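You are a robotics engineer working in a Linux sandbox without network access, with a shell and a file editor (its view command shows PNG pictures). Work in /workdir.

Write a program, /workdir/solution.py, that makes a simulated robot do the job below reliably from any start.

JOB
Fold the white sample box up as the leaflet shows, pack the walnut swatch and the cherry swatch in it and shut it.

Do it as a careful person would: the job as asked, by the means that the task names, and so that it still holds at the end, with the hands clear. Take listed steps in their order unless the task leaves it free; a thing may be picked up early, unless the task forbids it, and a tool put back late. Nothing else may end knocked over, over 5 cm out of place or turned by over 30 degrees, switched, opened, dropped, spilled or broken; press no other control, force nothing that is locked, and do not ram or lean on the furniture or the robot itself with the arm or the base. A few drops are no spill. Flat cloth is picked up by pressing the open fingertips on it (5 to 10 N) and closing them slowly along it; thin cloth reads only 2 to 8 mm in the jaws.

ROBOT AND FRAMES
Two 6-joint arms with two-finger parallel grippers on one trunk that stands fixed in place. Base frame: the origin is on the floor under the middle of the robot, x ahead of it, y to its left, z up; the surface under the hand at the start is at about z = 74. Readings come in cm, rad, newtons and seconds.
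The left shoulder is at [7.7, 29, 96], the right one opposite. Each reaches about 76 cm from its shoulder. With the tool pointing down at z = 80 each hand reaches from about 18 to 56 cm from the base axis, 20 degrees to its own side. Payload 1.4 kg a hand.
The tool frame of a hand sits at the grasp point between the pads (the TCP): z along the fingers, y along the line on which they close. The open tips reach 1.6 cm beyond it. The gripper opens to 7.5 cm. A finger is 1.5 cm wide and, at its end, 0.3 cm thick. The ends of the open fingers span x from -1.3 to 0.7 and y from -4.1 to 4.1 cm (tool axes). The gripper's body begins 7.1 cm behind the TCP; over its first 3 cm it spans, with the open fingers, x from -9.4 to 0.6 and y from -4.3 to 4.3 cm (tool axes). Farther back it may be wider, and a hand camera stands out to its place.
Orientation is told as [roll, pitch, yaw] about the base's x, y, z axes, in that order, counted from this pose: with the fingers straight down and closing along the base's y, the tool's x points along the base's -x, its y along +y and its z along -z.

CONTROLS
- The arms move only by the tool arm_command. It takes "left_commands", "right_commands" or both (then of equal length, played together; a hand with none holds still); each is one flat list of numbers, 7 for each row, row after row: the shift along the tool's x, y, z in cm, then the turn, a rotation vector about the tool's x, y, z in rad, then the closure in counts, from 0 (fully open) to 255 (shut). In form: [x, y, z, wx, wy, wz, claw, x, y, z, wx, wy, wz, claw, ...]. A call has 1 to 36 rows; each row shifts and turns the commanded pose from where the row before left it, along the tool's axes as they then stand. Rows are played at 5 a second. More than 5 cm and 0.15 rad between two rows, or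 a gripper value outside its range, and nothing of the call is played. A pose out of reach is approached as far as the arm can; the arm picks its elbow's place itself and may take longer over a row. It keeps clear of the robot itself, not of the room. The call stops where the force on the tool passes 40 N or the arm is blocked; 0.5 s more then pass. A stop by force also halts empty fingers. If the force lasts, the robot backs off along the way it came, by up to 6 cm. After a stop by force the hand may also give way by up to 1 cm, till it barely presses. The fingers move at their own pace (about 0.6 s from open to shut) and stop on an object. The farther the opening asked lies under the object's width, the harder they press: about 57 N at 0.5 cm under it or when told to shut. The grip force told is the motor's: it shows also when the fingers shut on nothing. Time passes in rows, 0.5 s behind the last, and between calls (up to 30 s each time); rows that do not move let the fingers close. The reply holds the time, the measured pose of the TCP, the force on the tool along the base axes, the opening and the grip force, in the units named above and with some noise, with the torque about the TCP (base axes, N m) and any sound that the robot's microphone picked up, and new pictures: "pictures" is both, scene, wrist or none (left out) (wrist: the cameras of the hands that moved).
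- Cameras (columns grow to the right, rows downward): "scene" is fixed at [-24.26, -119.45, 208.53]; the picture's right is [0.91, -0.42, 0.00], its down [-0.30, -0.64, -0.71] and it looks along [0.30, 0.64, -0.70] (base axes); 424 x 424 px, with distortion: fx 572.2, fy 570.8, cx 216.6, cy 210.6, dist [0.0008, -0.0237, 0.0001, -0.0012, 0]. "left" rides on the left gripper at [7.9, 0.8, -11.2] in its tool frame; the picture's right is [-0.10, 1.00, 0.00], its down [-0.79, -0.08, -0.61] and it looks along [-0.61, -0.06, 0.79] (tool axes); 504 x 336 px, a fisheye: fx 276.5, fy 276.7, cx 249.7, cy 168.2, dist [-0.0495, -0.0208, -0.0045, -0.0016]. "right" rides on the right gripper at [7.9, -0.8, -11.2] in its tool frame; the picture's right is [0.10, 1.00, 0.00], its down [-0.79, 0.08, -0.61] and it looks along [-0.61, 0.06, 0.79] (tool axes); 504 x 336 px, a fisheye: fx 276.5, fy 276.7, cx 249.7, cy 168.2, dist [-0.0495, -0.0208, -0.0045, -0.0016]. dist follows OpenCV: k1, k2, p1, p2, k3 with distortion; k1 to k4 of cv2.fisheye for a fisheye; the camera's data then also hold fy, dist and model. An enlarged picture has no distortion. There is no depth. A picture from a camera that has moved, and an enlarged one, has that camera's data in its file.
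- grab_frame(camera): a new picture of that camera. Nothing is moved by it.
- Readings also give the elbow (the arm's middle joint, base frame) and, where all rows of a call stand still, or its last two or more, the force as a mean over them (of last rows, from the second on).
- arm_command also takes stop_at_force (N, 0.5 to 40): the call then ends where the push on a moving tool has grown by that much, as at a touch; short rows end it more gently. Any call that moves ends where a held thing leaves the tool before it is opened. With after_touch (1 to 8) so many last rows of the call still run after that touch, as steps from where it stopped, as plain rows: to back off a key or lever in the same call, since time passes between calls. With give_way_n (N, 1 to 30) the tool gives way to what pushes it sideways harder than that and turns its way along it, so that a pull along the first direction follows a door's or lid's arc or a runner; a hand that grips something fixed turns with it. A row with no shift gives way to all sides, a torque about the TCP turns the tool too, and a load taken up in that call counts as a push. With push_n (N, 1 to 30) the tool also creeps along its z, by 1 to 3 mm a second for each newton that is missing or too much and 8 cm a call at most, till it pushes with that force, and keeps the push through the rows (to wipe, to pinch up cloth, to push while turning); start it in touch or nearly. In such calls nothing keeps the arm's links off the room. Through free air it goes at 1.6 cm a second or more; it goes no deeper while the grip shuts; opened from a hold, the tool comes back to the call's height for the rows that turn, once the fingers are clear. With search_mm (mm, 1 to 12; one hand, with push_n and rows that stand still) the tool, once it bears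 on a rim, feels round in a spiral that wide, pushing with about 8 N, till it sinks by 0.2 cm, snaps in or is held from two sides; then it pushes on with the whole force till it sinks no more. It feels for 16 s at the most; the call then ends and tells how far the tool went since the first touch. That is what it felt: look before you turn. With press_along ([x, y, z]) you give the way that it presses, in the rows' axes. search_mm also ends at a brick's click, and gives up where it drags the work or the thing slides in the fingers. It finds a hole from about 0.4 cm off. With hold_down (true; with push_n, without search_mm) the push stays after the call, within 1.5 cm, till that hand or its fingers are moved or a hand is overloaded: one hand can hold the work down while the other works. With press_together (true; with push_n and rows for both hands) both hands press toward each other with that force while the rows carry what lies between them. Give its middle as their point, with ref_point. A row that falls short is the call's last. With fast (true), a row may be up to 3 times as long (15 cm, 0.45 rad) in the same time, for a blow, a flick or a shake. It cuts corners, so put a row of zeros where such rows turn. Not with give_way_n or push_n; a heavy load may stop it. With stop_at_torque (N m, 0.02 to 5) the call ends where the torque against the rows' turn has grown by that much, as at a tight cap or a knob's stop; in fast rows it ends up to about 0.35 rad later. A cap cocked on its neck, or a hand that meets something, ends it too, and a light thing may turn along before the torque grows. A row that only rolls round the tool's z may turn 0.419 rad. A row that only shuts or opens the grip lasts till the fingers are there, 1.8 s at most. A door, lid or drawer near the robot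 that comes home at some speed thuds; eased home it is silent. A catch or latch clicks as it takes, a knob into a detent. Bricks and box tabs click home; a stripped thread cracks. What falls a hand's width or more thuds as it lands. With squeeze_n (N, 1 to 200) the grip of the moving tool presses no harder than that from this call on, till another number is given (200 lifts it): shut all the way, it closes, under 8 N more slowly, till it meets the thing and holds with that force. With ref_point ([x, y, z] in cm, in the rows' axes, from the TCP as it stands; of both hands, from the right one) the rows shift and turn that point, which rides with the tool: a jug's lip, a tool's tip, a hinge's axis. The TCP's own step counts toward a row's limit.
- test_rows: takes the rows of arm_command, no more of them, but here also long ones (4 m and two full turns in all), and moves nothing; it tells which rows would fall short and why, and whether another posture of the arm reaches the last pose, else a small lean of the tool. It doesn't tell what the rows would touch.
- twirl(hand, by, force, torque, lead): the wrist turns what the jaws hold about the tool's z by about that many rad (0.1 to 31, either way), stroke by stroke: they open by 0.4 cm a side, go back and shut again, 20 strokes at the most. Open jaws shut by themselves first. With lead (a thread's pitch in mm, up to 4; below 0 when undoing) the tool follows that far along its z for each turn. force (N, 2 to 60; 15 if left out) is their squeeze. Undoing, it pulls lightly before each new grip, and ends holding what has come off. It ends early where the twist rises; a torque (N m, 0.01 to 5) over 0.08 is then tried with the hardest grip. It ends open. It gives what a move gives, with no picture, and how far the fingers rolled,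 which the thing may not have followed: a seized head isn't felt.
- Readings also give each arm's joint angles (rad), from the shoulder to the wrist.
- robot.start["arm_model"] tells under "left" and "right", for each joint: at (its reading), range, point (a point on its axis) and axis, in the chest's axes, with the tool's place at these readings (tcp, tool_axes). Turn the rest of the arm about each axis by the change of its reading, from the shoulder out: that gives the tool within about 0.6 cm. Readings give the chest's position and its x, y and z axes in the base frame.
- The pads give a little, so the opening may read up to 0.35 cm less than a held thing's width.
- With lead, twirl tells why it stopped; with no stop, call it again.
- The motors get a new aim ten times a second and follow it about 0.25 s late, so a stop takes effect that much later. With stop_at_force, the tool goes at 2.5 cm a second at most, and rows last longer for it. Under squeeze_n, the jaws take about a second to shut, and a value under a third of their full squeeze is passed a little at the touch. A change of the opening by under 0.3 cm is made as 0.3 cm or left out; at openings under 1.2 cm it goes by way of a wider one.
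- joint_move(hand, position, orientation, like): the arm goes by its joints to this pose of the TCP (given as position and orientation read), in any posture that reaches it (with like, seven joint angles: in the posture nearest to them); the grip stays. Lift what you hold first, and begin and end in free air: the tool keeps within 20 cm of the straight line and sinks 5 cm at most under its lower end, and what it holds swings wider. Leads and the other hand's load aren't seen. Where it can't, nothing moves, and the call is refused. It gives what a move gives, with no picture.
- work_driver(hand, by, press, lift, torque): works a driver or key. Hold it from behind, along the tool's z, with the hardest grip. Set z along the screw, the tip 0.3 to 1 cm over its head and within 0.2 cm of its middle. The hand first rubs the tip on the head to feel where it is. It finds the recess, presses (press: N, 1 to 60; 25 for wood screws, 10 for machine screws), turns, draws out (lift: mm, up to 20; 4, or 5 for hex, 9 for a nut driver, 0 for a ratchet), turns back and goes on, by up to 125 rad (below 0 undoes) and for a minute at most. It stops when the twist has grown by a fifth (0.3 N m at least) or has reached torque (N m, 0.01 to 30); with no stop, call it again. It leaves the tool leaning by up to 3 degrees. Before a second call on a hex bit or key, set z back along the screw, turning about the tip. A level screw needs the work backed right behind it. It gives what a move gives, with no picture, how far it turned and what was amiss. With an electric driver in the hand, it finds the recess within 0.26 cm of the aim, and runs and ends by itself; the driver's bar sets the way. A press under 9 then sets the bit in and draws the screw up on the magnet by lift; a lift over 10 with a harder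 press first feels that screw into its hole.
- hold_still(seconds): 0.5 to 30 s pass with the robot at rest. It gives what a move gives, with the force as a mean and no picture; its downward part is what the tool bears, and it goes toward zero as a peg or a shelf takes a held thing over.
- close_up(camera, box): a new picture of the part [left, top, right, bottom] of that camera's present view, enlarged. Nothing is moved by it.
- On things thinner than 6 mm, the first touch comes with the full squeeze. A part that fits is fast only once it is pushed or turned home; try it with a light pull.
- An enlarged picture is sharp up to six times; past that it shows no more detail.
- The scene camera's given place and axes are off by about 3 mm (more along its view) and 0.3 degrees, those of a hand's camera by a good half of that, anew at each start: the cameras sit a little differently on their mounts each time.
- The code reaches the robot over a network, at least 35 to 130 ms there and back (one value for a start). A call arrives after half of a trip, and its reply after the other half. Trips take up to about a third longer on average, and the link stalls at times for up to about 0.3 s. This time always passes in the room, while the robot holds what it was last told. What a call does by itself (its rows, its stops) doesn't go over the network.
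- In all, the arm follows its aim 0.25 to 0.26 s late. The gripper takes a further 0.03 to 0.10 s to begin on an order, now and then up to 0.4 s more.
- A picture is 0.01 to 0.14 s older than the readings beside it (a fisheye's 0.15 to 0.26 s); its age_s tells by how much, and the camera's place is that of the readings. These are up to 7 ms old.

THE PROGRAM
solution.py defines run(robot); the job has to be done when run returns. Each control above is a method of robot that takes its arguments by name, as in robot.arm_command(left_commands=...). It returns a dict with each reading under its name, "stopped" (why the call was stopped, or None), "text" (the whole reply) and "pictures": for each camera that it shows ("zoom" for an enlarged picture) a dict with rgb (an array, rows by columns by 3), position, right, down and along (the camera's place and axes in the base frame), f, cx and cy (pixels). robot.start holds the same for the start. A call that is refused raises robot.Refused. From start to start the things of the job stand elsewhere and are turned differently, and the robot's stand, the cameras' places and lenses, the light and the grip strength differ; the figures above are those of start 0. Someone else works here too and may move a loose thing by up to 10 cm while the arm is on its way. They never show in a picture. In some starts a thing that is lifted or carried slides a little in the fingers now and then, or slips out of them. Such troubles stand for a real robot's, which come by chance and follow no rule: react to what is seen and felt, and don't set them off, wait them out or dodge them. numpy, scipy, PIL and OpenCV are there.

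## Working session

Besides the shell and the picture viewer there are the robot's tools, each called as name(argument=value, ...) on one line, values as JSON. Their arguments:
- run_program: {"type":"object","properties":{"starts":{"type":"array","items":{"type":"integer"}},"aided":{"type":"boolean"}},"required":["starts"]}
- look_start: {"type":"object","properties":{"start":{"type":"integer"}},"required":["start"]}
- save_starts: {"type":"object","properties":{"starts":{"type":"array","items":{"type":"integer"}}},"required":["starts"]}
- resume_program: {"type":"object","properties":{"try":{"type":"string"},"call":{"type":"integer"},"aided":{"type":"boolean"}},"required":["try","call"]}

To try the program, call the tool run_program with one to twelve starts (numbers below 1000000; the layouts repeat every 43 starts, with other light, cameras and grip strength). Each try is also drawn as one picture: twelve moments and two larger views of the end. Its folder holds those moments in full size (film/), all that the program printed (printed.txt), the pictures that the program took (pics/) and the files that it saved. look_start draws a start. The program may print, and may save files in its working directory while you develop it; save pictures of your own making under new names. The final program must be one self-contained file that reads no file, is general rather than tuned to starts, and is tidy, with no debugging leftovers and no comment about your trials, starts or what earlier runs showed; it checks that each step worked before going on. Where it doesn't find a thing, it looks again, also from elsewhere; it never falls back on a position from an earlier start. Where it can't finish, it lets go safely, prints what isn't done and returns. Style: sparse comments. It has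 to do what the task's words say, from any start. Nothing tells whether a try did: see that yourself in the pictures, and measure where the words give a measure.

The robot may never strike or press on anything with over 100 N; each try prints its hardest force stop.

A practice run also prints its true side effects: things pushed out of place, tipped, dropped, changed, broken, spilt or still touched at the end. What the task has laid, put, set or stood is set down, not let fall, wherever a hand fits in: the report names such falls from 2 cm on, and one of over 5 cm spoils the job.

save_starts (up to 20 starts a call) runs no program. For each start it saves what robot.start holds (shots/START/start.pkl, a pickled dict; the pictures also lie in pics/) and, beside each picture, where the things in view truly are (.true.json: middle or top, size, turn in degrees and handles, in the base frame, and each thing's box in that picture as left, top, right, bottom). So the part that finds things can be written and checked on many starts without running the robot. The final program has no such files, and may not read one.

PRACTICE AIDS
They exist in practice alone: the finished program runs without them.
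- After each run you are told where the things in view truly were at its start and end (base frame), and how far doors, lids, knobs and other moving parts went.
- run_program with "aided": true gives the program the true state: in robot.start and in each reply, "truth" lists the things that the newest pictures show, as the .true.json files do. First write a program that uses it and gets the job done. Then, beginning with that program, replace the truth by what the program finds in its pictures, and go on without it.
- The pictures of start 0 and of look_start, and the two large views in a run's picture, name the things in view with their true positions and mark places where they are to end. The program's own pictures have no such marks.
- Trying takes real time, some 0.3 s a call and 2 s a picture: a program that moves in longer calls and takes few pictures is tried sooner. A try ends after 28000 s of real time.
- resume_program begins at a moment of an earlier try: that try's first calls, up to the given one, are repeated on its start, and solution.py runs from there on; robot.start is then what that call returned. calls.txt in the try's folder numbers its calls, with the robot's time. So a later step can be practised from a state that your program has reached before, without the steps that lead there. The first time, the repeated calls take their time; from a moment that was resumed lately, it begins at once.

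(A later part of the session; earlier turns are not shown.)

```bash
cd /workdir && cat src/30_see.py src/35_find.py src/40_cell.py
```

```text
# Pictures

class View:
    """An undistorted picture with its camera; what the robot itself hides is blanked out."""

    def __init__(self, picture, balls):
        self.rgb, self.f = picture['rgb'], picture['f']
        self.centre = np.array([picture['cx'], picture['cy']])
        self.eye = np.array(picture['position'], float)
        self.M = np.array([picture['right'], picture['down'], picture['along']], float).T
        soft = cv2.GaussianBlur(self.rgb, (0, 0), 1.5).astype(np.float32)
        top, low = soft.max(2), soft.min(2)
        dark = ((top < 0.45 * np.percentile(top, 90)) & (top - low < 0.25 * top + 6)).astype(np.uint8)
        square = np.ones((7, 7), np.uint8)
        dark = cv2.morphologyEx(dark, cv2.MORPH_OPEN, square)
        self.rays = unit(np.dstack([*(np.indices(top.shape)[::-1] - self.centre[:, None, None]), np.full(top.shape, self.f)]))
        for *middle, radius in balls:
            local = (middle - self.eye) @ self.M
            dark |= self.rays @ local > np.sqrt(max(local @ local - radius ** 2, 0))
        parts = cv2.connectedComponents(np.pad(cv2.dilate(dark, square), 1, constant_values=1))[1]
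        self.log = cv2.GaussianBlur(np.log(self.rgb.astype(np.float32) + 8), (0, 0), 0.7)
        lines = cv2.morphologyEx(self.log[..., 1], cv2.MORPH_BLACKHAT, np.ones((5, 5)))
        self.log[parts[1:-1, 1:-1] == parts[0, 0]] = np.nan
        self.tone = self.log[..., 2] - self.log[..., 0] - 0.6 * lines  # high on card, low on wood and on cut edges

    def blank_out(self, middle, half, R):
        corners, depth = self.project(middle + (np.array(list(product((-1, 1), repeat=3))) * (half + 0.4)) @ R.T)
        if depth.min() > 2:
            for image in (self.log, self.tone):
                cv2.fillConvexPoly(image, cv2.convexHull(corners.astype(np.int32)), [np.nan] * 3)

    def colours(self, points):
        """Log colours at an array of points of two dimensions."""
        return sample(self.log, np.clip(self.project(points)[0], -9, 9999))

    def project(self, points):
        local = (points - self.eye) @ self.M
        return self.f * local[..., :2] / np.maximum(local[..., 2:], 1e-3) + self.centre, local[..., 2]

    def slope(self, points, normals):
        """How far each point's image moves along its normal, per cm that the point moves."""
        local = (points - self.eye) @ self.M
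        depth = np.maximum(local[:, 2:], 1e-3)
        return np.column_stack([normals, -np.sum(normals * local[:, :2] / depth, 1)]) @ self.M.T * self.f / depth

    def borders(self, shape):
        """Border samples that show in the picture: index, point, pixel and the normal towards the brown side."""
        idx, face, brown = shape.seen(self.eye, 0.7 / self.f)
        P, out, up = shape.edge(idx, face)
        uv, depth = self.project(P)
        normal = unit(self.project(P + 0.05 * cross(up, out))[0] - uv)[:, ::-1] * [1, -1]
        normal *= np.sign(dot(normal, self.project(P + 0.05 * brown)[0] - uv))[:, None]
        ok = (depth > 4) & (uv > 3).all(1) & (uv < np.array(self.rgb.shape[1::-1]) - 3).all(1)
        return idx[ok], P[ok], uv[ok], normal[ok]

    def edges(self, uv, normal, reach):
        """Offset and strength of the likeliest fall from light to dark along each normal."""
        steps = np.arange(-np.ceil(reach.max()) - 1.5, np.ceil(reach.max()) + 1.6, 0.5)
        line = sample(self.tone, uv[:, None] + steps[None, :, None] * normal[:, None])
        fall = np.nan_to_num(line[:, :-4] - line[:, 4:])
        before, here, after, steps = fall[:, :-2], fall[:, 1:-1], fall[:, 2:], steps[3:-3]
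        peak = (here >= before) & (here > after) & (before > 0) & (after > 0) & (np.abs(steps) <= reach[:, None])
        score = np.where(peak, np.minimum(here, 0.2) * np.exp(-0.5 * (steps / reach[:, None]) ** 2), 0)
        best = np.arange(len(uv)), score.argmax(1)
        bend = np.minimum(before[best] - 2 * here[best] + after[best], -1e-6)
        return steps[best[1]] + 0.25 * (before[best] - after[best]) / bend, score[best] / 0.2


def sample(image, uv):
    return cv2.remap(image, np.asarray(uv, np.float32), None, cv2.INTER_LINEAR, borderValue=[np.nan] * 4)


class Tracker:
    """Kalman filter over the box's place, its creases, and each arm's joint offsets and camera mount."""
    SHIFT, TURN, FOLD = slice(0, 3), slice(3, 6), slice(6, 6 + len(NAMES))
    last = None  # the joint angles of the last picture

    def __init__(self, table):
        self.x = np.zeros(self.FOLD.stop + 36)
        self.x[2] = table
        arm = np.r_[rad([1, 1, 1, 1.5, 1.5, 2]), np.zeros(6), [0.15] * 3, rad([0.2] * 3)]
        self.C = np.diag(np.r_[2, 2, 0.2, 0, 0, 0.1, np.zeros(len(NAMES)), arm, arm] ** 2)

    def own(self, arm):
        """The states of an arm: joint offsets, their part that holds for one picture only, and the camera mount."""
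        return self.FOLD.stop + 18 * HANDS.index(arm.hand) + np.arange(18)

    def doubt(self, index, sigma, value=None):
        """Forget what is known of these states."""
        self.C[index, :], self.C[:, index] = 0, 0
        where = np.arange(len(self.x))[index]
        self.C[where, where] = np.square(sigma)
        if value is not None:
            self.x[index] = value

    @property
    def pose(self):
        return np.array([*self.x[:2], deg(self.x[5])])

    def put(self, pose, shift, degrees):
        self.doubt([0, 1, 5], [shift, shift, rad(degrees)], [*pose[:2], rad(pose[2])])

    def may_have_moved(self, shift, degrees):
        raised = self.FOLD.start + np.flatnonzero(np.abs(self.x[self.FOLD]) > 0.1)
        self.C[[0, 1, 5], [0, 1, 5]] += np.square([shift, shift, rad(degrees)])
        self.C[raised, raised] += rad(1) ** 2

    def expect(self, folds, sigma):
        for name, degrees in folds.items():
            self.doubt(self.FOLD.start + NAMES.index(name), rad(sigma), rad(degrees))

    def angle(self, name):
        return deg(self.x[self.FOLD][NAMES.index(name)])

    def shape(self, x=None):
        x = self.x.copy() if x is None else x
        return Shape(rv(x[3:6] * [1, 1, 0]) @ rv(x[5] * Z), x[:3], x[self.FOLD])

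    def place(self, view, x):
        """Put the view's camera where the state says it is; returns the twists that would move it."""
        own = x[self.own(view.arm)]
        p, R, points, axes = view.arm.fk(view.q + own[:6] + own[6:12])
        view.eye, view.M = p + R @ (view.mount[0] + own[12:15]), R @ rv(own[15:]) @ view.mount[1]
        joints = np.column_stack([axes, cross(points, axes)])
        return np.vstack([joints, joints, np.column_stack([np.zeros((3, 3)), R.T]),
                          np.column_stack([R.T, cross(view.eye, R.T)])])

    def jacobian(self, view, x, shape, idx, P, normal):
        twists = np.zeros((len(x), 6))
        twists[self.own(view.arm)] = -self.place(view, x)
        twists[self.SHIFT, 3:] = np.eye(3)
        twists[self.TURN] = np.column_stack([np.eye(3), cross(x[:3], np.eye(3))])
        hinges = np.einsum('nij,nj->ni', shape.R, HINGE)
        twists[self.FOLD] = np.column_stack([hinges, cross(np.einsum('nij,nj->ni', shape.R, CREASE) + shape.t, hinges)])
        slope = view.slope(P, normal)
        J = np.column_stack([cross(P, slope), slope]) @ twists.T
        J[:, self.FOLD] *= CARRIED[:, EDGE_PANEL[idx]].T
        return J, norm(slope, axis=1)

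    def fitted(self, view, folds={}, pose=None, sigma=6):
        """A copy that has started from a guess and matched the blank's borders to a hand's picture.

        Its found and missed count the border samples in sight that the picture does and does not bear out.
        """
        new = deepcopy(self)
        if not np.array_equal(view.q, self.last):
            new.doubt(self.own(view.arm)[6:12], rad(0.25), 0)
        new.expect(folds, sigma)
        new.last = view.q
        if pose is not None:
            new.put(pose, 0.7, 2)
        new.found = new.missed = 0
        x, C = new.x.copy(), new.C
        for share in (1, 0.7, 0.45, 0.25, 0.12, 0.05, 0, 0):
            shape = self.shape(x)
            self.place(view, x)
            idx, P, uv, normal = view.borders(shape)
            if len(idx) < 10:
                return new
            J, scale = self.jacobian(view, x, shape, idx, P, normal)
            noise = np.hypot(0.4, 0.05 * scale)
            wide = np.sqrt(np.sum(J @ (share ** 2 * new.C + C * (share < 0.3)) * J, 1))
            reach = np.minimum(2.5 * wide + 4 * noise, 45)
            offset, strength = view.edges(uv, normal, reach)
            rest, spread = offset, np.maximum(reach / 4, noise)
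            for _ in range(4):
                weight = (strength > 0.25) / (8 * spread ** 2 + 8 * rest ** 2)
                A = J.T @ (weight[:, None] * J)
                C = new.C @ np.linalg.inv(np.eye(len(x)) + A @ new.C)
                step = new.x - x + C @ (J.T @ (weight * offset) + A @ (x - new.x))
                rest = offset - J @ step
            x = x + step
        new.x, new.C = x, (C + C.T) / 2
        matched = ((strength > 0.25) & (np.abs(rest) < 2.5 * noise))[np.isfinite(sample(view.tone, uv[None])[0])]
        new.found, new.missed = matched.sum(), (~matched).sum()
        return new


# Finding things

SWATCH = np.array([11, 4.8, 1.7])
LEAFLET = np.array([42, 29.7, 63.3])  # width, height and slope in degrees


def paler(inner, outer):
    step = inner - outer
    return np.minimum(step[..., 2] + 0.15, step[..., 2] - step[..., 0])


def redder_than(wood):
    red = np.array([2, -2, 0], np.float32)
    return lambda inner, outer: np.maximum(inner @ red - np.maximum(outer @ red, wood @ red), -0.03)


def search(views, rim, contrast, pose, reach, swing, finest=0.2, allowed=lambda places: True):
    """The pose (x, y, yaw) near a given one at which a thing's rim stands out best, and how much it does.

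    rim(view, pose) gives points of the rim and their outward directions, about the thing's upright axis.
    """
    step, merit = np.clip(reach / 8, finest, 1.0), 0
    while step >= finest:
        ticks = step * np.arange(-np.ceil(reach / step), np.ceil(reach / step) + 1)
        grid = np.stack(np.meshgrid(pose[0] + ticks, pose[1] + ticks, [0]), -1).reshape(-1, 1, 3)
        rims = [(view, *(a[::1 + int(len(a) * step / 60)] for a in rim(view, pose))) for view in views]
        notch = deg(step / max(norm(points[:, :2], axis=1).max(initial=1) for _, points, _ in rims)) * 1.4
        yaws = pose[2] + notch * np.arange(-np.ceil(swing / notch), np.ceil(swing / notch) + 1)
        total, count = np.zeros((2, len(yaws), len(grid)))
        for (i, yaw), (view, points, out) in product(enumerate(yaws), rims):
            if len(points):
                inner, outer = (view.colours(grid + (points + off * out) @ turn(Z, yaw).T)
                                for off in (-0.2 - 0.5 * step, 0.2 + step))
                value = np.clip(contrast(inner, outer) / 0.15, -1, 1)
                total[i] += np.nansum(value, 1)
                count[i] += np.where(np.isnan(value), 0.5, 1).sum(1)
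        score = np.where(allowed(grid[:, 0]), total / (count + 1), -1)
        i, j = np.unravel_index(score.argmax(), score.shape)
        pose, merit = np.array([*grid[j, 0, :2], yaws[i]]), score[i, j]
        reach, swing, step = 1.5 * step, 1.5 * notch, step / 2.4
    return pose, merit


def oblong(length, width):
    rows = [(start + f * size * way, out) for start, way, size, out in
            zip(*borders(mirrored([(length / 2, -width / 2), (length / 2, width / 2)])))
            for f in (np.arange(int(size)) + 0.5) / int(size)]
    return np.pad(np.array(rows), ((0, 0), (0, 0), (0, 1))).swapaxes(0, 1)


def swatch_rim(floor, rough=False):
    """A block shows its lower border towards the eye and its upper border away from it."""
    points, out = oblong(*SWATCH[:2])

    def rim(view, pose):
        eye = (view.eye - [*pose[:2], 0]) @ turn(Z, pose[2])
        return points + np.outer(floor + SWATCH[2] * np.where(rough, 0.5, dot(eye - points, out) < 0), Z), out
    return rim


def box_rim(shape):
    def rim(view, pose):
        R = turn(Z, pose[2])
        upright = Shape(np.eye(3), shape.t[0] * Z, shape.angles)
        idx, face, _ = upright.seen((view.eye - [*pose[:2], 0]) @ R, 0.02)
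        return upright.edge(idx, face)[:2]
    return rim


def leaflet_rim(table):
    """The lower part of the leaflet, about the middle of its foot; it leans back along x."""
    points, out = oblong(*LEAFLET[1::-1])
    points = points + LEAFLET[1] / 2 * U
    low, R = points[:, 0] < 8, turn(V, -LEAFLET[2])
    return lambda view, pose: (points[low] @ R.T + table * Z, out[low] @ R.T)


def leaflet_block(pose, table, width=LEAFLET[0]):
    R = turn(Z, pose[2]) @ turn(V, -LEAFLET[2])
    return np.array([*pose[:2], table]) + R @ [LEAFLET[1] / 2, 0, -3], np.array([LEAFLET[1] / 2, width / 2, 3]), R


def table_outline(views, shape):
    """The convex hull of what has the colour of the table around the blank."""
    grid = np.stack(np.meshgrid(np.arange(5., 90), np.arange(-75., 76), [shape.t[0, 2]]), -1)[:, :, 0]
    points, out, _ = shape.edge(np.flatnonzero(~EDGE_JOINED), 0)
    votes = np.zeros(grid.shape[:2])
    for view in views:
        beside = view.colours((points + 1.5 * out)[None])[0]
        beside = beside[np.isfinite(beside[:, 0])]
        if len(beside) > 40:
            wood = np.median(beside, 0)
            red, green, blue = np.moveaxis(view.colours(grid) - wood, -1, 0)
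            alike = (np.abs(red - blue) < 0.4 * (wood[0] - wood[2])) & (np.abs(red - green) < 0.1) & (green > -0.7)
            votes += np.where(np.isnan(red), 0, alike - 0.6) / norm(grid - view.eye, axis=2) ** 3
    wood = votes > 0
    wood |= shape.gap(with_radii(grid[:, :, None], 0)) < 2
    _, parts = cv2.connectedComponents(cv2.morphologyEx(wood.astype(np.uint8), cv2.MORPH_OPEN, np.ones((7, 7))))
    middle = parts[np.unravel_index(norm(grid - shape.t[0], axis=2).argmin(), wood.shape)]
    return borders(cv2.convexHull(grid[parts == middle][:, :2].astype(np.float32))[:, 0])


def likeliest(misfit, guesses, limits, random):
    """The angles that best explain the pictures, and by how much they beat any that are clearly different."""
    tried = {}

    def cost(angles):
        if (key := tuple(np.clip(angles, *limits).round(1))) not in tried:
            off = np.minimum(np.abs(guesses - key) / 30, 1).sum(1) * 0.3 + 0.1 * (np.arange(len(guesses)) > 0)
            tried[key] = misfit(key) + off.min()
        return tried[key]

    def leaders(count, apart):
        found = []
        for key in sorted(tried, key=tried.get):
            if len(found) < count and all(np.abs(np.subtract(key, other)).max() > apart for other in found):
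                found.append(key)
        return np.array(found)

    n = len(limits[0])
    for angles in [*guesses, *random.uniform(*limits, (40 * n * n, n))]:
        cost(angles)
    ways = [*np.eye(n), *np.diff(np.eye(n), axis=0)]
    for count, step, steps in ((6, 6, 3), (4, 4, 3), (1, 3, 40), (3, 1.5, 2)):
        for angles in leaders(count, 12):
            for way in ways + ways[:n]:
                angles = min((angles + k * step * way for k in range(-steps, steps + 1)), key=cost).clip(*limits)
    best = leaders(1, 0)[0]
    rivals = [tried[key] for key in tried if abs(key[0] - best[0]) > 9 or abs(sum(key) - best.sum()) > 30]
    return best, min(rivals) - cost(best)


# Moving and looking

PLATFORM = np.array([3.65, 0, 82.15]), np.array([13.65, 45, 4.35])
TABLE = 74.0
WIDE, NARROW = [20, 0, 484, 335], [90, 0, 410, 20]  # parts of a hand camera's picture


class Cell:
    """The robot with what it knows of the table."""

    def __init__(self, robot):
        self.robot, self.reply = robot, robot.start
        self.arms = {hand: Arm(robot.start, hand) for hand in HANDS}
        self.box = Tracker(TABLE)
        self.things, self.swatches, self.top, self.view = {}, [], None, None
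        self.clicks = 0
        self.random = np.random.default_rng(0)

    @property
    def table(self):
        return self.box.x[2]

    def inland(self, points):
        """How far points lie within the table's edges; under the robot these cannot be seen."""
        start, _, _, out = self.top
        return (dot(start, out) - np.maximum(points[..., :2], [20, -np.inf]) @ out.T).min(-1)

    def other(self, arm):
        return self.arms['right' if arm.hand == 'left' else 'left']

    def take(self, reply):
        self.reply = reply
        self.clicks += sum(line.count('click') for line in reply['text'].splitlines() if line.startswith('heard'))
        for arm in self.arms.values():
            arm.read(reply)

    def rows(self, arm, path, pace):
        """Rows, with the aim after each, for a path of (joint angles, opening or None)."""
        rows, aim, (p, R), claw = [], arm.aim, arm.aim_pose, arm.claw
        for goal, width in path:
            goal, start, first = goal - arm.offset, aim, claw
            last = claw if width is None else 255 * np.clip(1 - width / OPEN, 0, 1)
            ends = [arm.fk(start + f * (goal - start))[:2] for f in np.linspace(0, 1, 5)]
            length = max(max(norm(b[0] - a[0]) / pace, norm(rvec(a[1].T @ b[1])) / min(0.13, pace / 20))
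                         for a, b in zip(ends, ends[1:]))
            n = max(1, int(np.ceil(4 * length)))
            for f in np.arange(1, n + 1) / n:
                aim, claw = start + f * (goal - start), first + f * (last - first)
                to, To = arm.fk(aim)[:2]
                rows.append(([*R.T @ (to - p), *rvec(R.T @ To), round(claw)], aim, (to, To)))
                p, R = to, To
        return rows

    def play(self, paths, pace=4.0, wait=0, **options):
        """Move the arms along their paths together; False if the robot stopped on the way."""
        rows = {arm: self.rows(arm, path, pace) for arm, path in paths.items()}
        n = max(map(len, rows.values())) + wait
        for r in rows.values():
            r += [([0] * 6 + r[-1][0][6:], *r[-1][1:])] * (n - len(r))
        for i in range(0, n, 36):
            commands = {a.hand + '_commands': [float(x) for row in r[i:i + 36] for x in row[0]] for a, r in rows.items()}
            self.take(self.robot.arm_command(**commands, **options))
            short = 'out of reach' in self.reply['text']
            slipped = re.search(r'row (\d+).*left the tool', self.reply['text'])
            for arm, r in rows.items():
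                row, arm.aim, arm.aim_pose = r[i:i + 36][-1]
                arm.claw = row[6]
                if self.reply['stopped'] or short:
                    arm.aim, arm.aim_pose, arm.adrift = arm.reading, read_pose(self.reply, arm.hand), True
            if slipped and not any(len(arm.load) for arm in rows):
                rest = {arm: [(aim + arm.offset, OPEN * (1 - row[6] / 255)) for row, aim, _ in r[i + int(slipped[1]) - 1:]]
                        for arm, r in rows.items()}
                return self.play(rest, pace, **options)
            if self.reply['stopped'] or short:
                return False
        return True

    def resume(self, arm):
        """After a stop the commanded pose is not known exactly; a joint move in free air sets it anew."""
        p, R = arm.aim_pose
        angles = Rotation.from_matrix(R @ down()).as_euler('xyz')
        with suppress(self.robot.Refused):
            self.take(self.robot.joint_move(hand=arm.hand, position=p.tolist(), orientation=angles.tolist(),
                                            like=list(self.reply[arm.hand + '_joint angles'])))
            arm.adrift = False

    def grip(self, arm, width, wait=2, **options):
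        return self.play({arm: [(arm.aim + arm.offset, width)]}, wait=wait, **options)

    def room(self, arm, q, width=None, other=None):
        """Clearance of an arm from the robot itself and from the things that stay where they are."""
        balls = arm.balls(q, width)
        gaps = [block_gap(balls, *block) for block in (PLATFORM, *self.things.values())]
        return np.min(gaps + ([] if other is None else [ball_gap(balls, other)]), 0) - 0.5

    def other_balls(self, arm):
        other = self.other(arm)
        return np.vstack([other.balls(other.q), other.balls(other.aim + other.offset)])

    def route(self, arm, goal, width, caution):
        """A path in joint space whose clearance grows away from its ends by caution cm a rad, or None."""
        shape, other, start = self.box.shape(), self.other_balls(arm), arm.aim + arm.offset

        def gap(q):
            balls = np.vstack([arm.balls(q, w) for w in {round(arm.width), round(width)}])
            return min(self.room(arm, q, max(width, arm.width), other) + 1, shape.gap(balls),
                       (balls[:, 2] - balls[:, 3]).min() - self.table)

        ends = [(q, gap(q) - 0.2, min(arm.margin(q) - 0.001, 0.05)) for q in (start, goal)]

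        def slack(q):
            if arm.margin(q) < min(m for _, _, m in ends):
                return -1
            return gap(q) - min(2.0, *(g + caution * norm(q - end) for end, g, _ in ends))

        def free(a, b):
            length, gone = norm((b - a) * [55, 55, 45, 28, 24, 12]) + 1e-6, 0
            while gone < length:
                s = slack(a + (b - a) * gone / length)
                if s < 0:
                    return False
                gone += max(0.7, s + 0.7)
            return slack(b) >= 0

        def raised(q, height):
            p, R = arm.fk(q)[:2]
            return arm.ik(p + height * Z, R)

        if free(start, goal):
            return [goal]
        trees = [[(start, None)], [(goal, None)]]
        seeds = [(k, raised(q, h)) for h in (4, 8, 14) for k, q in enumerate((start, goal))]
        for i in range(250):
            k, q = seeds[i] if i < len(seeds) else (i % 2, None)
            if q is None:
                q = start + self.random.random() * (goal - start) + self.random.normal(0, 0.15 + i / 600, 6)
            near = min(trees[k], key=lambda n: norm(n[0] - q))
            if not free(near[0], q):
                continue
            trees[k].append((q, near))
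            across = min(trees[1 - k], key=lambda n: norm(n[0] - q))
            if free(q, across[0]):
                halves = [[], []]
                for half, node in ((halves[k], trees[k][-1]), (halves[1 - k], across)):
                    while node:
                        half.append(node[0])
                        node = node[1]
                path, short = halves[0][::-1] + halves[1], []
                while len(path) > 1:
                    j = next(j for j in range(len(path) - 1, 0, -1) if j == 1 or free(path[0], path[j]))
                    path = path[j:]
                    short.append(path[0])
                return short
        return None

    def travel(self, arm, goal, width=None, wait=1):
        for caution in (4, 1.5, 0):
            if path := self.route(arm, goal, arm.width if width is None else width, caution):
                break
        else:
            raise Trouble(f'no free way for the {arm.hand} arm')
        if not self.play({arm: [(q, width) for q in path]}, wait=wait):
            raise Trouble(f'the {arm.hand} arm was stopped on its way')
        if arm.adrift:
            self.resume(arm)

    def settle(self, arm, q, within=0.2):
        """Work off what joint friction leaves of a move in free air."""
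        goal = arm.fk(q)
        for _ in range(4):
            if norm(arm.where() - goal[0] - goal[1] @ TIP) < within:
                return
            self.play({arm: [(arm.aim + arm.offset + q - arm.q, None)]}, wait=1)

    def snap(self, arm, box=WIDE):
        other = self.other(arm)
        picture = self.robot.close_up(camera=arm.hand, box=box)['pictures']['zoom']
        view = View(picture, other.balls(other.q)[len(HAND):])
        p, R = read_pose(self.reply, arm.hand)
        view.arm, view.q, view.mount = arm, arm.q - arm.offset, (R.T @ (view.eye - p), R.T @ view.M)
        self.box.place(view, self.box.x)
        return view

    def adopt(self, box):
        self.box = box
        for arm in self.arms.values():
            own = box.x[box.own(arm)]
            arm.offset = own[:6] + own[6:12]
```

```bash
cd /workdir && cat src/50_plan.py src/60_strokes.py
```

```text
# Planning

BARE, FAIR, GOOD, AMPLE = 0.1, 0.45, 0.9, 1.5  # merits of a plan, about its least clearance
OUTLINE = [0, 12, 24, 27, 32, 35, 36, 38, 41, 42, 44, 49]
RIM = np.flatnonzero(~EDGE_JOINED)[::3]
FEET = [('base', u, v) for u in (-8, 8) for v in (-7, 7)] + [('lid', u, v) for u in (-6, 6) for v in (15, 25)]


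def card_room(steps, shapes, touched):
    """Clearance of the hand from the table and from the raised panels; its fingers may meet the touched ones."""
    balls = hand_at(steps.tcp, steps.R, steps.width)
    room = (balls[..., 2] - balls[..., 3] - shapes[0].t[0, 2])[..., HAND[:, 2] < -2].min((1, 2)) * 2
    for k, shape in shapes.items():
        here, flat = balls[:, k % balls.shape[1]], shape.flat()
        room = np.minimum(room, np.minimum(shape.gap(here[:, ~FINGERS], flat),
                                           shape.gap(here[:, FINGERS], flat + list(touched)) + 0.5))
    return room


def apart(worker, helpers, firm):
    """Gap between a working arm and each helping one; a rough pass leaves the likeliest for a fine one."""
    rough = ball_gap(helpers[0][:, OUTLINE], worker[0, 1::3][:, OUTLINE].reshape(-1, 4))
    near, gaps = np.argsort(-np.minimum(rough - 1.5, firm) - 0.01 * rough)[:20], np.full(len(rough), -1.0)
    gaps[near] = np.min([ball_gap(b[near], a[::-2].reshape(-1, 4)) for a, b in zip(worker, helpers)], 0) - 0.8
    return gaps


class Task:
    """The ways of doing one stroke. stroke(shape, *option) gives its steps and the creases' angles at each.

    The other hand does the helper's task meanwhile, and comes nearest at that task's step numbered nearest.
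    """

    def __init__(self, shape, stroke, options, touched=(), liking=lambda *option: 0, helper=None, nearest=0):
        self.stroke, self.options, self.helper, self.nearest = stroke, list(options), helper, nearest
        strokes = [stroke(shape, *option) for option in self.options]
        shapes = {k: shape.folded(folds) for k, (_, folds) in enumerate(strokes[0]) if folds is not None}
        self.steps = Step(*(np.array([[step[i] for step, _ in s] for s in strokes], float) for i in range(6)))
        self.room = card_room(self.steps, shapes, touched)
        self.liking = np.array([liking(*option) for option in self.options], float)
        if helper:
            room = card_room(Step(*(a[:, :1] for a in helper.steps)), shapes, ())
            helper.room = np.minimum(helper.room, room)

    def way(self, shape, option):
        return [step for step, _ in self.stroke(shape, *option)]


Plan = namedtuple('Plan', 'merit arm option help')


class Planner(Cell):

    def rate(self, arm, task, R=np.eye(3), t=ZERO):
        """The ways that this arm can take, their merits, and its balls as they stand and as they are commanded."""
        good = np.flatnonzero(task.room > 0)
        steps = Step(*(a[good] for a in task.steps)).moved(R, t)
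        q, aim = arm.solve(steps)
        merit = np.minimum(task.room[good], 10 * np.minimum(arm.margin(q), arm.margin(aim)).min(1) - 0.3)
        good, q, aim, width, merit = (a[merit > 0] for a in (good, q, aim, steps.width, merit))
        (p, R), (to, To) = arm.fk(q)[:2], arm.fk(aim)[:2]
        twist = np.arccos(np.minimum((np.sum(R * To, (2, 3)) - 1) / 2, 1))
        strain = np.maximum(norm(to - p, axis=2) / 11.5, twist / 0.35)
        balls = np.stack([arm.balls(q, width), arm.balls(aim, width)])
        room = [8 * (1 - strain), block_gap(balls, *PLATFORM).min(0) - 0.5]
        room += [block_gap(balls[0], *block) - 0.3 for block in self.things.values()]
        return good, np.minimum(np.min(room, (0, 2), initial=AMPLE), merit), balls

    def plan(self, task, R=np.eye(3), t=ZERO, least=0, enough=np.inf):
        """The best way to do a task, were the box first moved by (R, t)."""
        best, score, helper = Plan(-1, None, None, None), -np.inf, task.helper
        for arm in self.arms.values():
            good, merit, balls = self.rate(arm, task, R, t)
            if helper and merit.max(initial=0) > least:
                ways, firm, bodies = self.rate(self.other(arm), helper, R, t)
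                if not len(ways):
                    continue
            for i in np.argsort(-worth(merit, task.liking[good]))[:16]:
                value, liking, option = merit[i], task.liking[good[i]], None
                if value > least and worth(value, liking) > score and helper:
                    both = np.minimum(firm, apart(balls[:, i], bodies[:, :, helper.nearest], firm))
                    j = np.argmax(worth(both, helper.liking[ways]))
                    value, option = min(value, both[j]), helper.options[ways[j]]
                if value > least and worth(value, liking) > score:
                    best, score = Plan(value, arm, task.options[good[i]], option), worth(value, liking)
                if best.merit > enough:
                    return best
        return best

    def stands(self, shape, R, t):
        """Room that the box would have on the table, were it moved by (R, t)."""
        feet = np.array([shape.at(*foot) for foot in FEET if foot[0] in shape.flat()]) @ R.T + t
        rim = with_radii(shape.edge(RIM, 0 * RIM)[0] @ R.T + t, 0)
        return min(self.inland(feet).min(), *(block_gap(rim, *block) for block in (PLATFORM, *self.things.values())))

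    def ease(self, tasks, least, R=np.eye(3), t=ZERO, enough=GOOD):
        """The merit of the hardest of these tasks, or 0 if it is below least."""
        for task in tasks:
            enough = min(enough, self.plan(task, R, t, least, enough).merit)
            if enough < least:
                return 0
        return enough

    def best_move(self, lines):
        """A small shift and turn of the box that brings the first line of tasks well within reach, and more if it can."""
        shape, (*_, yaw), best, score = self.box.shape(), self.box.pose, None, -np.inf
        centre, least = shape.t[0], min(self.stands(shape, np.eye(3), ZERO) - 0.3, 0.8)
        bonus = 0.5 * (len(lines) > 1)
        turns = (np.arange(-45, 76, 15) - yaw + 180) % 360 - 180 if 'lid' in shape.flat() else [0]
        moves = [(np.array([x, y, centre[2]]) - centre, angle)
                 for x, y, angle in product(np.arange(25, 50, 2.), np.arange(-22, 23, 4.), turns)]
        for cost, way, angle in sorted(((norm(w) / 25 + abs(a) / 50, w, a) for w, a in moves), key=lambda m: m[0]):
            if bonus - cost < score:
                break
            if all(self.stands(shape, *motion(centre, f * way, f * angle)) > room
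                   for f, room in ((1, 1.5), (0.75, least), (0.5, least), (0.25, least))):
                R, t = motion(centre, way, angle)
                if merit := self.ease(lines[0], max(BARE, GOOD + (score + cost - bonus) / 2.5), R, t):
                    value = 2.5 * (merit - GOOD) - cost + 0.5 * any(self.ease(line, 0.7, R, t, 0.7) for line in lines[1:])
                    if value > score:
                        best, score = (way, angle), value
        if best is None:
            raise Trouble('there is no place for the box where both hands reach it')
        return best


def worth(merit, liking):
    return merit + liking + 3 * np.minimum(merit - 0.6, 0)


def motion(centre, way, angle):
    R = turn(Z, angle)
    return R, centre + way - R @ centre


# Strokes: each gives a list of (step, creases' angles there)

MOMENT = 17.0  # N cm that it takes to bend a long crease
WALL = 4.72
LENGTH = {'side': WALL, 'inner': 4.34, 'tuck': 3.87, 'wing': 3.9}
PRESSING = {True: ((146, 8, 243), (152, 13, 248), (158, 17, 253), (164, 21, 257), (168, 25, 261)),
            False: ((152, 6, 239), (163, 7, 248), (172, 9, 257), (175, 12, 260))}  # angle, force, its direction


class Across:
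    """A hand set across a crease of the base, its inner finger towards the base."""
    INNER, OUTER = -1, 1

    def __init__(self, shape, name, along, body, pitch):
        i = NAMES.index(name)
        R, t = shape.R[PARENT[i]], shape.t[PARENT[i]]
        self.origin = R @ (CREASE[i] + along * np.abs(HINGE[i])) + t
        self.out, self.axis, self.up = R @ WAY[i], R @ HINGE[i], R[:, 2]
        yaw = bearing(self.axis * body)
        self.R = down(yaw, pitch, yaw)
        self.spread = np.sign(self.out @ self.R[:, 1]) * V / 2
        self.tip = lowest(self.R)

    def ray(self, degrees):
        return np.cos(rad(degrees)) * self.out + np.sin(rad(degrees)) * self.up

    def on(self, r, degrees, off=CARD / 2):
        """A point on the outer face of the flap."""
        return self.origin + r * self.ray(degrees) + off * self.ray(degrees - 90)

    def step(self, finger, at, width, roll=0, force=ZERO, torque=ZERO):
        return Step(at, turn(self.axis, roll) @ self.R, self.tip + finger * width * self.spread, width, force, torque)


def nip(shape, name, along, body, pitch):
    """One finger pins the crease while the other grips the flat flap's edge, and the hand rolls."""
    hand, length = Across(shape, name, along, body, pitch), LENGTH[name.split()[-1]]
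    at, width = hand.on(-0.6, 0, -CARD), length + 1.5
    steps = [hand.step(hand.INNER, at + height * Z, width, -2.5) for height in (2.5, 0.7, 0)]
    steps.append(hand.step(hand.INNER, at, width, -2.5, -23 * Z, -4 * width * hand.axis))
    for roll in np.linspace(6, 37, 5):
        steps.append(hand.step(hand.INNER, at, length + 0.4, roll, -22 * Z, MOMENT * hand.axis))
    steps += [hand.step(hand.INNER, at, width + 0.3, 30, -8 * Z), hand.step(hand.INNER, at + 0.5 * Z, OPEN, 15),
              hand.step(hand.INNER, at + 4 * Z, OPEN, 0)]
    return [(step, {}) for step in steps]


def sweep(shape, name, limit, along, body, pitch, leans):
    """The outer finger's pad carries a slightly raised flap up and over, and presses it down."""
    hand, first, kind = Across(shape, name, along, body, pitch), shape.angle(name), name.split()[-1]
    length, moment = LENGTH[kind], MOMENT * (0.88 if kind == 'side' else 0.75)
    depth = np.clip(length * np.sin(rad(first)) - 0.2, 0.6, 1.4)

    def posture(degrees):
        return np.interp(degrees, [30, 80], [5, 3]), -np.interp(degrees, [30, 110], leans)

    def carrying(degrees, load, away=0.0):
        width, roll = posture(degrees)
        if degrees < 90 + roll:
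            at, r = hand.on(length, degrees) - depth * hand.ray(90 + roll), length
        else:
            at, r = hand.on(length - 1.3, degrees), length - 1.3
        grip = np.interp(degrees, [25, 65], [4, 0]) * (load > 0)
        force = load * moment / r * hand.ray(degrees + 90) - grip * hand.ray(degrees)
        return hand.step(hand.OUTER, at + away * hand.out, width, roll, force), {name: degrees}

    before, after = carrying(first, 0, 1.2), carrying(min(65, 0.45 * limit), 0, 0.6)
    steps = [(before[0].raised(2.5), before[1]), before, carrying(first, 0, -0.2), carrying(first, 0.2)]
    top = min(limit, 141)
    steps += [carrying(first + f * (top - first), min(1, 0.4 + 3 * f)) for f in np.linspace(0, 1, 10)[1:]]
    for degrees, press, way in PRESSING[kind == 'side']:
        if degrees <= limit:
            steps.append((hand.step(hand.OUTER, hand.on(length - 1.0, degrees), *posture(degrees), press * hand.ray(way)),
                          {name: degrees}))
    return steps + [carrying(top - 1, 0.3), carrying(top - 36, 0.3), after, (after[0].raised(4), after[1])]


def press(shape, spot, force, width, yaw, lean, towards):
    """The fingertips hold the card down; the directions are counted from the box's u."""
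    own = bearing(shape.R[0, :, 0])
    R = down(own + yaw, lean, own + towards)
    return [(Step(shape.at(*spot, CARD), R, lowest(R), width, -force * Z), {})]


def drag(shape, way, angle, spot, force, width, yaw, pitch):
    """The fingertips press on the card and take it along."""
    first, centre = press(shape, spot, force, width, yaw, pitch, yaw)[0][0], shape.t[0]
    steps = [first.moved(*motion(centre, f * way, f * angle))
             for f in np.linspace(0, 1, 2 + int(max(norm(way) / 4, abs(angle) / 10)))]
    return [(first, {})] + [(step._replace(force=step.force + 0.4 * force * unit(step.at - before.at)), None)
                            for before, step in zip(steps, steps[1:])]


def gaze(shape, target, distance, yaw, lean):
    """The hand's camera looks at a point, past the fingers."""
    return [(Step(target, down(yaw, lean, yaw), np.array([6, 0, distance - 11.2])), {})]


def fold_ear(shape, name, body, lean):
    """One fingertip sweeps an ear round to its side wall. The hand turns so that no slanted flank of the finger
    meets the ear's top edge, which would push the wall over instead. Last it sets the wall upright again."""
    i = NAMES.index(name)
    side, first = NAMES[PARENT[i]], -42
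    way, inwards = shape.R[0] @ WAY[i], -shape.R[0] @ WAY[PARENT[i]]
    origin, sense = shape.at('base', CREASE[PARENT[i], 0], CREASE[i, 1], 1.4), cross(way, inwards)[2]
    slant = WALL * np.cos(rad(min(shape.angle(side), 88)))

    def finger(degrees, off, push=0.0, r=4.3):
        ray, ahead = (np.cos(a) * way + np.sin(a) * inwards for a in rad([degrees, degrees + 90]))
        turned = np.interp(degrees, [-45, 0, 90, 165], [-10, 25, 55, 90] if body > 0 else [0, 40, 45, 0])
        width = np.interp(degrees, [0, 90], [6.5, 3.5])
        R = down(bearing(body * way) + sense * turned, lean, bearing(-way))
        step = Step(origin + r * ray - off * ahead, R, TIP - sense * body * width / 2 * V, width, push * ahead)
        return step, {name: degrees, side: 86}

    def wall(outside, height, push=0.0):
        R, at = down(bearing(body * way), lean, bearing(-way)), origin - 2 * way - outside * inwards + height * Z
        return Step(at, R, TIP - sense * body * 2.5 * V, 5.0, push * inwards), {name: 90, side: 86}

    before, after = finger(first, slant + 1.6), finger(125, 1.2)
    steps = [finger(degrees, 0.5, 1.7) for degrees in (first * 0.7 + 10, 30 + first / 3, 60, 95, 125, 152)]
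    steps += [finger(175, 0.5, 2.0, 3.9), finger(150, 0.8), after, (after[0].raised(5), after[1])]
    steps += [wall(2.2, 5), wall(2.2, 2), wall(0.1, 2, 2.0), wall(1.5, 2), wall(1.5, 5.5)]
    return [(before[0].raised(5), before[1]), before, *steps]


def on_inner(shape, along, front, top, inner, inset):
    """A point on the outer face of the inner wall, the way into that face, and the creases' angles."""
    folds = {'front': front, 'top': top, 'inner': inner}
    folded = shape.folded(folds)
    return folded.at('inner', along, -17.88 + inset, 0), folded.axes('inner')[:, 2], folds


def raise_front(shape, along, body, pitch):
    """The outer pad carries the front flap up, stands it against the ears and bends its top over."""
    hand, lean, width = Across(shape, 'front', along, body, pitch), 25, 4.5
    first = np.array([shape.angle(name) for name in ('front', 'top', 'inner')])
    depth = np.clip((on_inner(shape, along, *first, 0)[0][2] - shape.t[0, 2]) / np.cos(rad(lean)), 0.3, 1.3)

    def carrying(angles, push, grip=0.0, away=0.0):
        at, into, folds = on_inner(shape, along, *angles, 0 if sum(angles) < 90 - lean else 1.2)
        chord = unit(at - hand.origin)
        if sum(angles) < 90 - lean:
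            at, into = at - depth * hand.ray(90 - lean), cross(hand.axis, chord)
        return hand.step(hand.OUTER, at + away * hand.out, width, -lean, push * into - grip * chord), folds

    before, after, bent = carrying(first, 0, away=1.2), carrying((48, 38, first[2]), 0, away=0.6), first[1:] + [7, 11]
    steps = [(before[0].raised(2.5), before[1]), before, carrying(first, 0, away=-0.2)]
    steps += [carrying((first[0] + f * (90 - first[0]), *bent), 2.4, grip)
              for f, grip in ((0.08, 2.5), (0.2, 2), (0.35, 1), (0.55, 0), (0.78, 0), (1, 0))]
    steps += [carrying((94, top, first[2] + 20), 5.5) for top in (25, 50, 72)]
    return steps + [carrying((80, 50, bent[1]), 1.5), carrying((62, 40, first[2]), 0.5), after, (after[0].raised(3), after[1])]


def curled(shape):
    return shape.angle('top') + shape.angle('inner') > 88


def roll_front(shape, along, body, pitch):
    """The inner finger rolls the flap over the ears and down; the outer one follows and backs the front wall.
    A flap that is curled already is first stood up by the outer finger."""
    hand = Across(shape, 'front', along, body, pitch)
    first = [shape.angle(name) for name in ('front', 'top', 'inner')]

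    def rolling(front, top, inner, push, off, width=6.0, lean=15, back=0.0):
        at, into, folds = on_inner(shape, along, front, top, inner, 1.2)
        return hand.step(hand.INNER, at - off * into, width, -lean, push * into - back * hand.out), folds

    def standing(f, push, away=0.0):
        front = first[0] + f * (92 - first[0])
        at = hand.on(WALL, front) - np.clip(WALL * np.sin(rad(front)) - 0.4, 0.3, 1.3) * hand.ray(max(front, 65))
        return hand.step(hand.OUTER, at + away * hand.out, OPEN, -25, push * hand.ray(front + 90)), {'front': front}

    if curled(shape):
        steps = [standing(0, 0, 1.6), standing(0.1, 1), standing(0.4, 2.5), standing(0.7, 3), standing(1, 4)]
    else:
        steps = [rolling(*first, 0, 1.6), rolling(70, first[1] + 5, first[2] + 3, 1.5, 0.3), rolling(88, 48, 22, 3, 0.2),
                 rolling(94, 60, 29, 5, 0.1, 5.5), rolling(93, 74, 33, 5.5, 0, 4.6, 15, 2)]
    steps = [(steps[0][0].raised(3), steps[0][1]), *steps]
    steps += [rolling(93, 86, 37, 6, 0, 4.2, 12, 5), rolling(93, 90, 50, 6, 0, 3.6, 8, 7)]
    folds = {'front': 90, 'top': 90, 'inner': 70}
    low = [hand.step(hand.OUTER, hand.on(r, 90), width, -lean, -press * Z - 2 * hand.out)
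           for r, width, lean, press in ((1.4, 3.7, 3, 9), (0.2, 3.7, 0, 12), (0.3, 3.7, 0, 0))]
    shut = hand.step(0, hand.on(0.75, 90, -0.4), 1.0)
    return steps + [(step, folds) for step in (*low, shut, shut._replace(width=3.5), shut._replace(width=3.5).raised(6))]


def lock_front(shape, along, body, pitch):
    """A light pinch works the tabs down into their slots, and a push on the wall's top drives them home."""
    hand = Across(shape, 'front', along, body, pitch)
    pinch = [hand.step(0, hand.on(r, 90, -0.4), width, 0, -push * Z)
             for r, width, push in ((7, 3.5, 0), (1.3, 3.5, 0), (1.3, 1, 0), (1.3, 1, 14), (1.3, 3.5, 0), (7, 3.5, 0))]
    drive = [hand.step(0, hand.on(r, 90, -0.55), 0.0, 0, -push * Z)
             for r, push in ((6.5, 0), (5.65, 0), (4.95, 5), (4.95, 12), (4.95, 20), (4.95, 28), (4.95, 0), (8.5, 0))]
    return [(step, {}) for step in pinch + drive]


def on_lid(shape, along, lid, back=None):
    """The blank with its lid swung to an angle, the back wall leading, and the creases' angles."""
    back = min(max(lid - 9, lid * 0.6), 90) if back is None else back
    folds = {'back': back, 'lid': lid - back}
    return shape.folded(folds), folds


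def lift_lid(shape, wing, body, lean):
    """A light pinch on a wing, which pivots between the pads, lifts the lid off the table."""
    v = shape.R[0, :, 1]

    def carrying(degrees, push=0.0, width=0.0, away=0.0):
        folded, folds = on_lid(shape, 0, degrees)
        R = down(bearing(body * v), np.interp(degrees, [20, 58], [0, lean]), bearing(v))
        at = folded.at(wing, np.sign(CREASE[NAMES.index(wing), 0]) * 11.0, 20.5) - away * R[:, 2]
        return Step(at, R, TIP, width, push * folded.axes('lid')[:, 2]), folds

    steps = [carrying(0, 0, 3.5, 4), carrying(0, 0, 3.5), carrying(0)]
    steps += [carrying(degrees, min(degrees / 25, 1.3)) for degrees in (10, 26, 42, 58)]
    return steps + [carrying(42, 0.5), carrying(26), carrying(26, 0, 3.5), carrying(26, 0, 3.5, 4.5)]


def swing_lid(shape, along, yaw, lean, home):
    """Shut fingers get under the lid's end and swing it up until the back wall stands. On its way home they carry
    it on till the other hand takes it over, and then back the box up from behind."""
    v, first = shape.R[0, :, 1], shape.angle('back') + shape.angle('lid')

    def carrying(degrees, push, away=0.0):
        folded, folds = on_lid(shape, along, degrees, shape.angle('back') if degrees == first else None)
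        R = down(bearing(v) + yaw, np.interp(degrees, [50, 110], [lean, 30]), bearing(-v))
        flank = rad(max(degrees, 103 - lean))
        inwards, ahead = -np.cos(flank) * v - np.sin(flank) * Z, np.cos(flank) * Z - np.sin(flank) * v
        deep = np.interp(degrees, [105, 150], [3.3, 7.5])
        at = folded.at('lid', along, 28.2, 0) + deep * inwards - 0.35 * ahead
        return Step(at + away * v, R, TIP, 0.0, push * 12 / (15.3 - deep) * folded.axes('lid')[:, 2]), folds

    before = carrying(first, 0, 3.5)
    steps = [(before[0].raised(5), before[1]), before]
    if not home:
        steps += [carrying(first + f * (102 - first), min(3 * f, 1.2)) for f in np.linspace(0, 1, 7)]
        after = carrying(36, 0, 4)
        return steps + [carrying(80, 0.5), carrying(55, 0), after, (after[0].raised(5), after[1])]
    steps += [carrying(first + f * (156 - first), min(3 * f, 1.2)) for f in np.linspace(0, 1, 9)]
    last, folds = steps[-1]
    behind = [Step(shape.at('base', along, at, z), last.R, TIP, 0.0) for at, z in ((6, 11), (10.5, 8), (9.8, 3.5), (8.5, 3.5))]
    return steps + [(step, folds) for step in (last.raised(2), *behind)]


def tuck_in(shape, along, body, pitch):
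    """The outer pad holds the lid down by its tuck, bends the tuck in over the front wall and lowers it."""
    hand, u = Across(shape, 'front', along, body, pitch), shape.R[0, :, 0]
    lid, first = shape.angle('lid'), shape.angle('tuck')

    def carrying(lid, tuck, moment=0.0, away=0.0, press=0.0):
        folds = {'back': 90, 'lid': lid, 'tuck': tuck}
        folded = shape.folded(folds)
        at = folded.at('tuck', along, 28.13 + 2.6, 0)
        levers = [cross(u, at - folded.at(name, along, CREASE[NAMES.index(name), 1])) for name in ('lid', 'tuck')]
        force = np.linalg.solve([*levers, u], [11, moment, 0]) - press * Z if moment else ZERO
        return hand.step(hand.OUTER, at - away * folded.axes('tuck')[:, 2], OPEN, -14, force), folds

    steps = [(hand.step(hand.OUTER, shape.at('base', along, v, z), 0.0, -35), {'back': 45, 'lid': 0})
             for v, z in ((-10.5, 7), (-9.6, 2.2), (-8.7, 2.2), (-14, 7), (-13, 13))]
    steps += [carrying(lid, first, away=3), carrying(lid, first, away=1), carrying(lid + 2, first + 2, 2)]
    steps += [carrying(69, first + 6, 3)]
    steps += [carrying(69 + 2 * f, first + 6 + f * (102 - first), 3 + 14 * f) for f in (0.12, 0.3, 0.5, 0.7, 0.88, 1)]
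    steps += [carrying(74.5, 107, 17, press=1), carrying(79, 104, 16, press=3)]
    last, folds = steps[-1]
    after = last._replace(at=last.at + 1.5 * hand.out + 0.5 * Z, force=ZERO)
    return steps + [(step, folds) for step in (last._replace(force=-3 * Z), after, after.raised(5))]


def press_lid(shape, along, body, pitch):
    """Shut fingers press the lid down till it lies flush."""
    hand = Across(shape, 'front', along, body, pitch)
    first = min(shape.angle('back') + shape.angle('lid') - 90, 88)

    def top(lid, push=0.0, height=0.0):
        folds = {'back': 90, 'lid': lid}
        return hand.step(0, shape.folded(folds).at('lid', along, 26.3, 0) + height * Z, 0.0, -14, -push * Z), folds

    steps = [top(first, 0, 3), top(first, 0, 0.8)]
    steps += [top(first + f * (90 - first), push) for f, push in ((0.3, 3), (0.6, 3.5), (0.9, 4), (1, 5), (1, 7), (1, 10))]
    return steps + [top(90), top(90, 0, 5)]


def grasp(pose, floor, above, opening, body, along, lean, towards):
    """The hand comes down on a swatch, with a finger beside each of its long sides."""
    R = down(pose[2] + body, lean, pose[2] + body + towards)
    at = np.array([*pose[:2], floor + 0.35 + opening / 2 * abs(R[2, 1])]) + along * heading(pose[2] + body)
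    return [Step(at + 0.9 * R[:, 2] * [1, 1, 0] + height * Z, R, lowest(R), opening) for height in (above, 2.2, 0)]


def carry(shape, swatch, goal, body, flip, along, lean):
    steps = grasp(swatch.pose, swatch.floor, 6.5, 7.2, body, along, *lean) + grasp(*goal, 5.8, flip, along, *lean)
    return [(step, {}) for step in steps]
```

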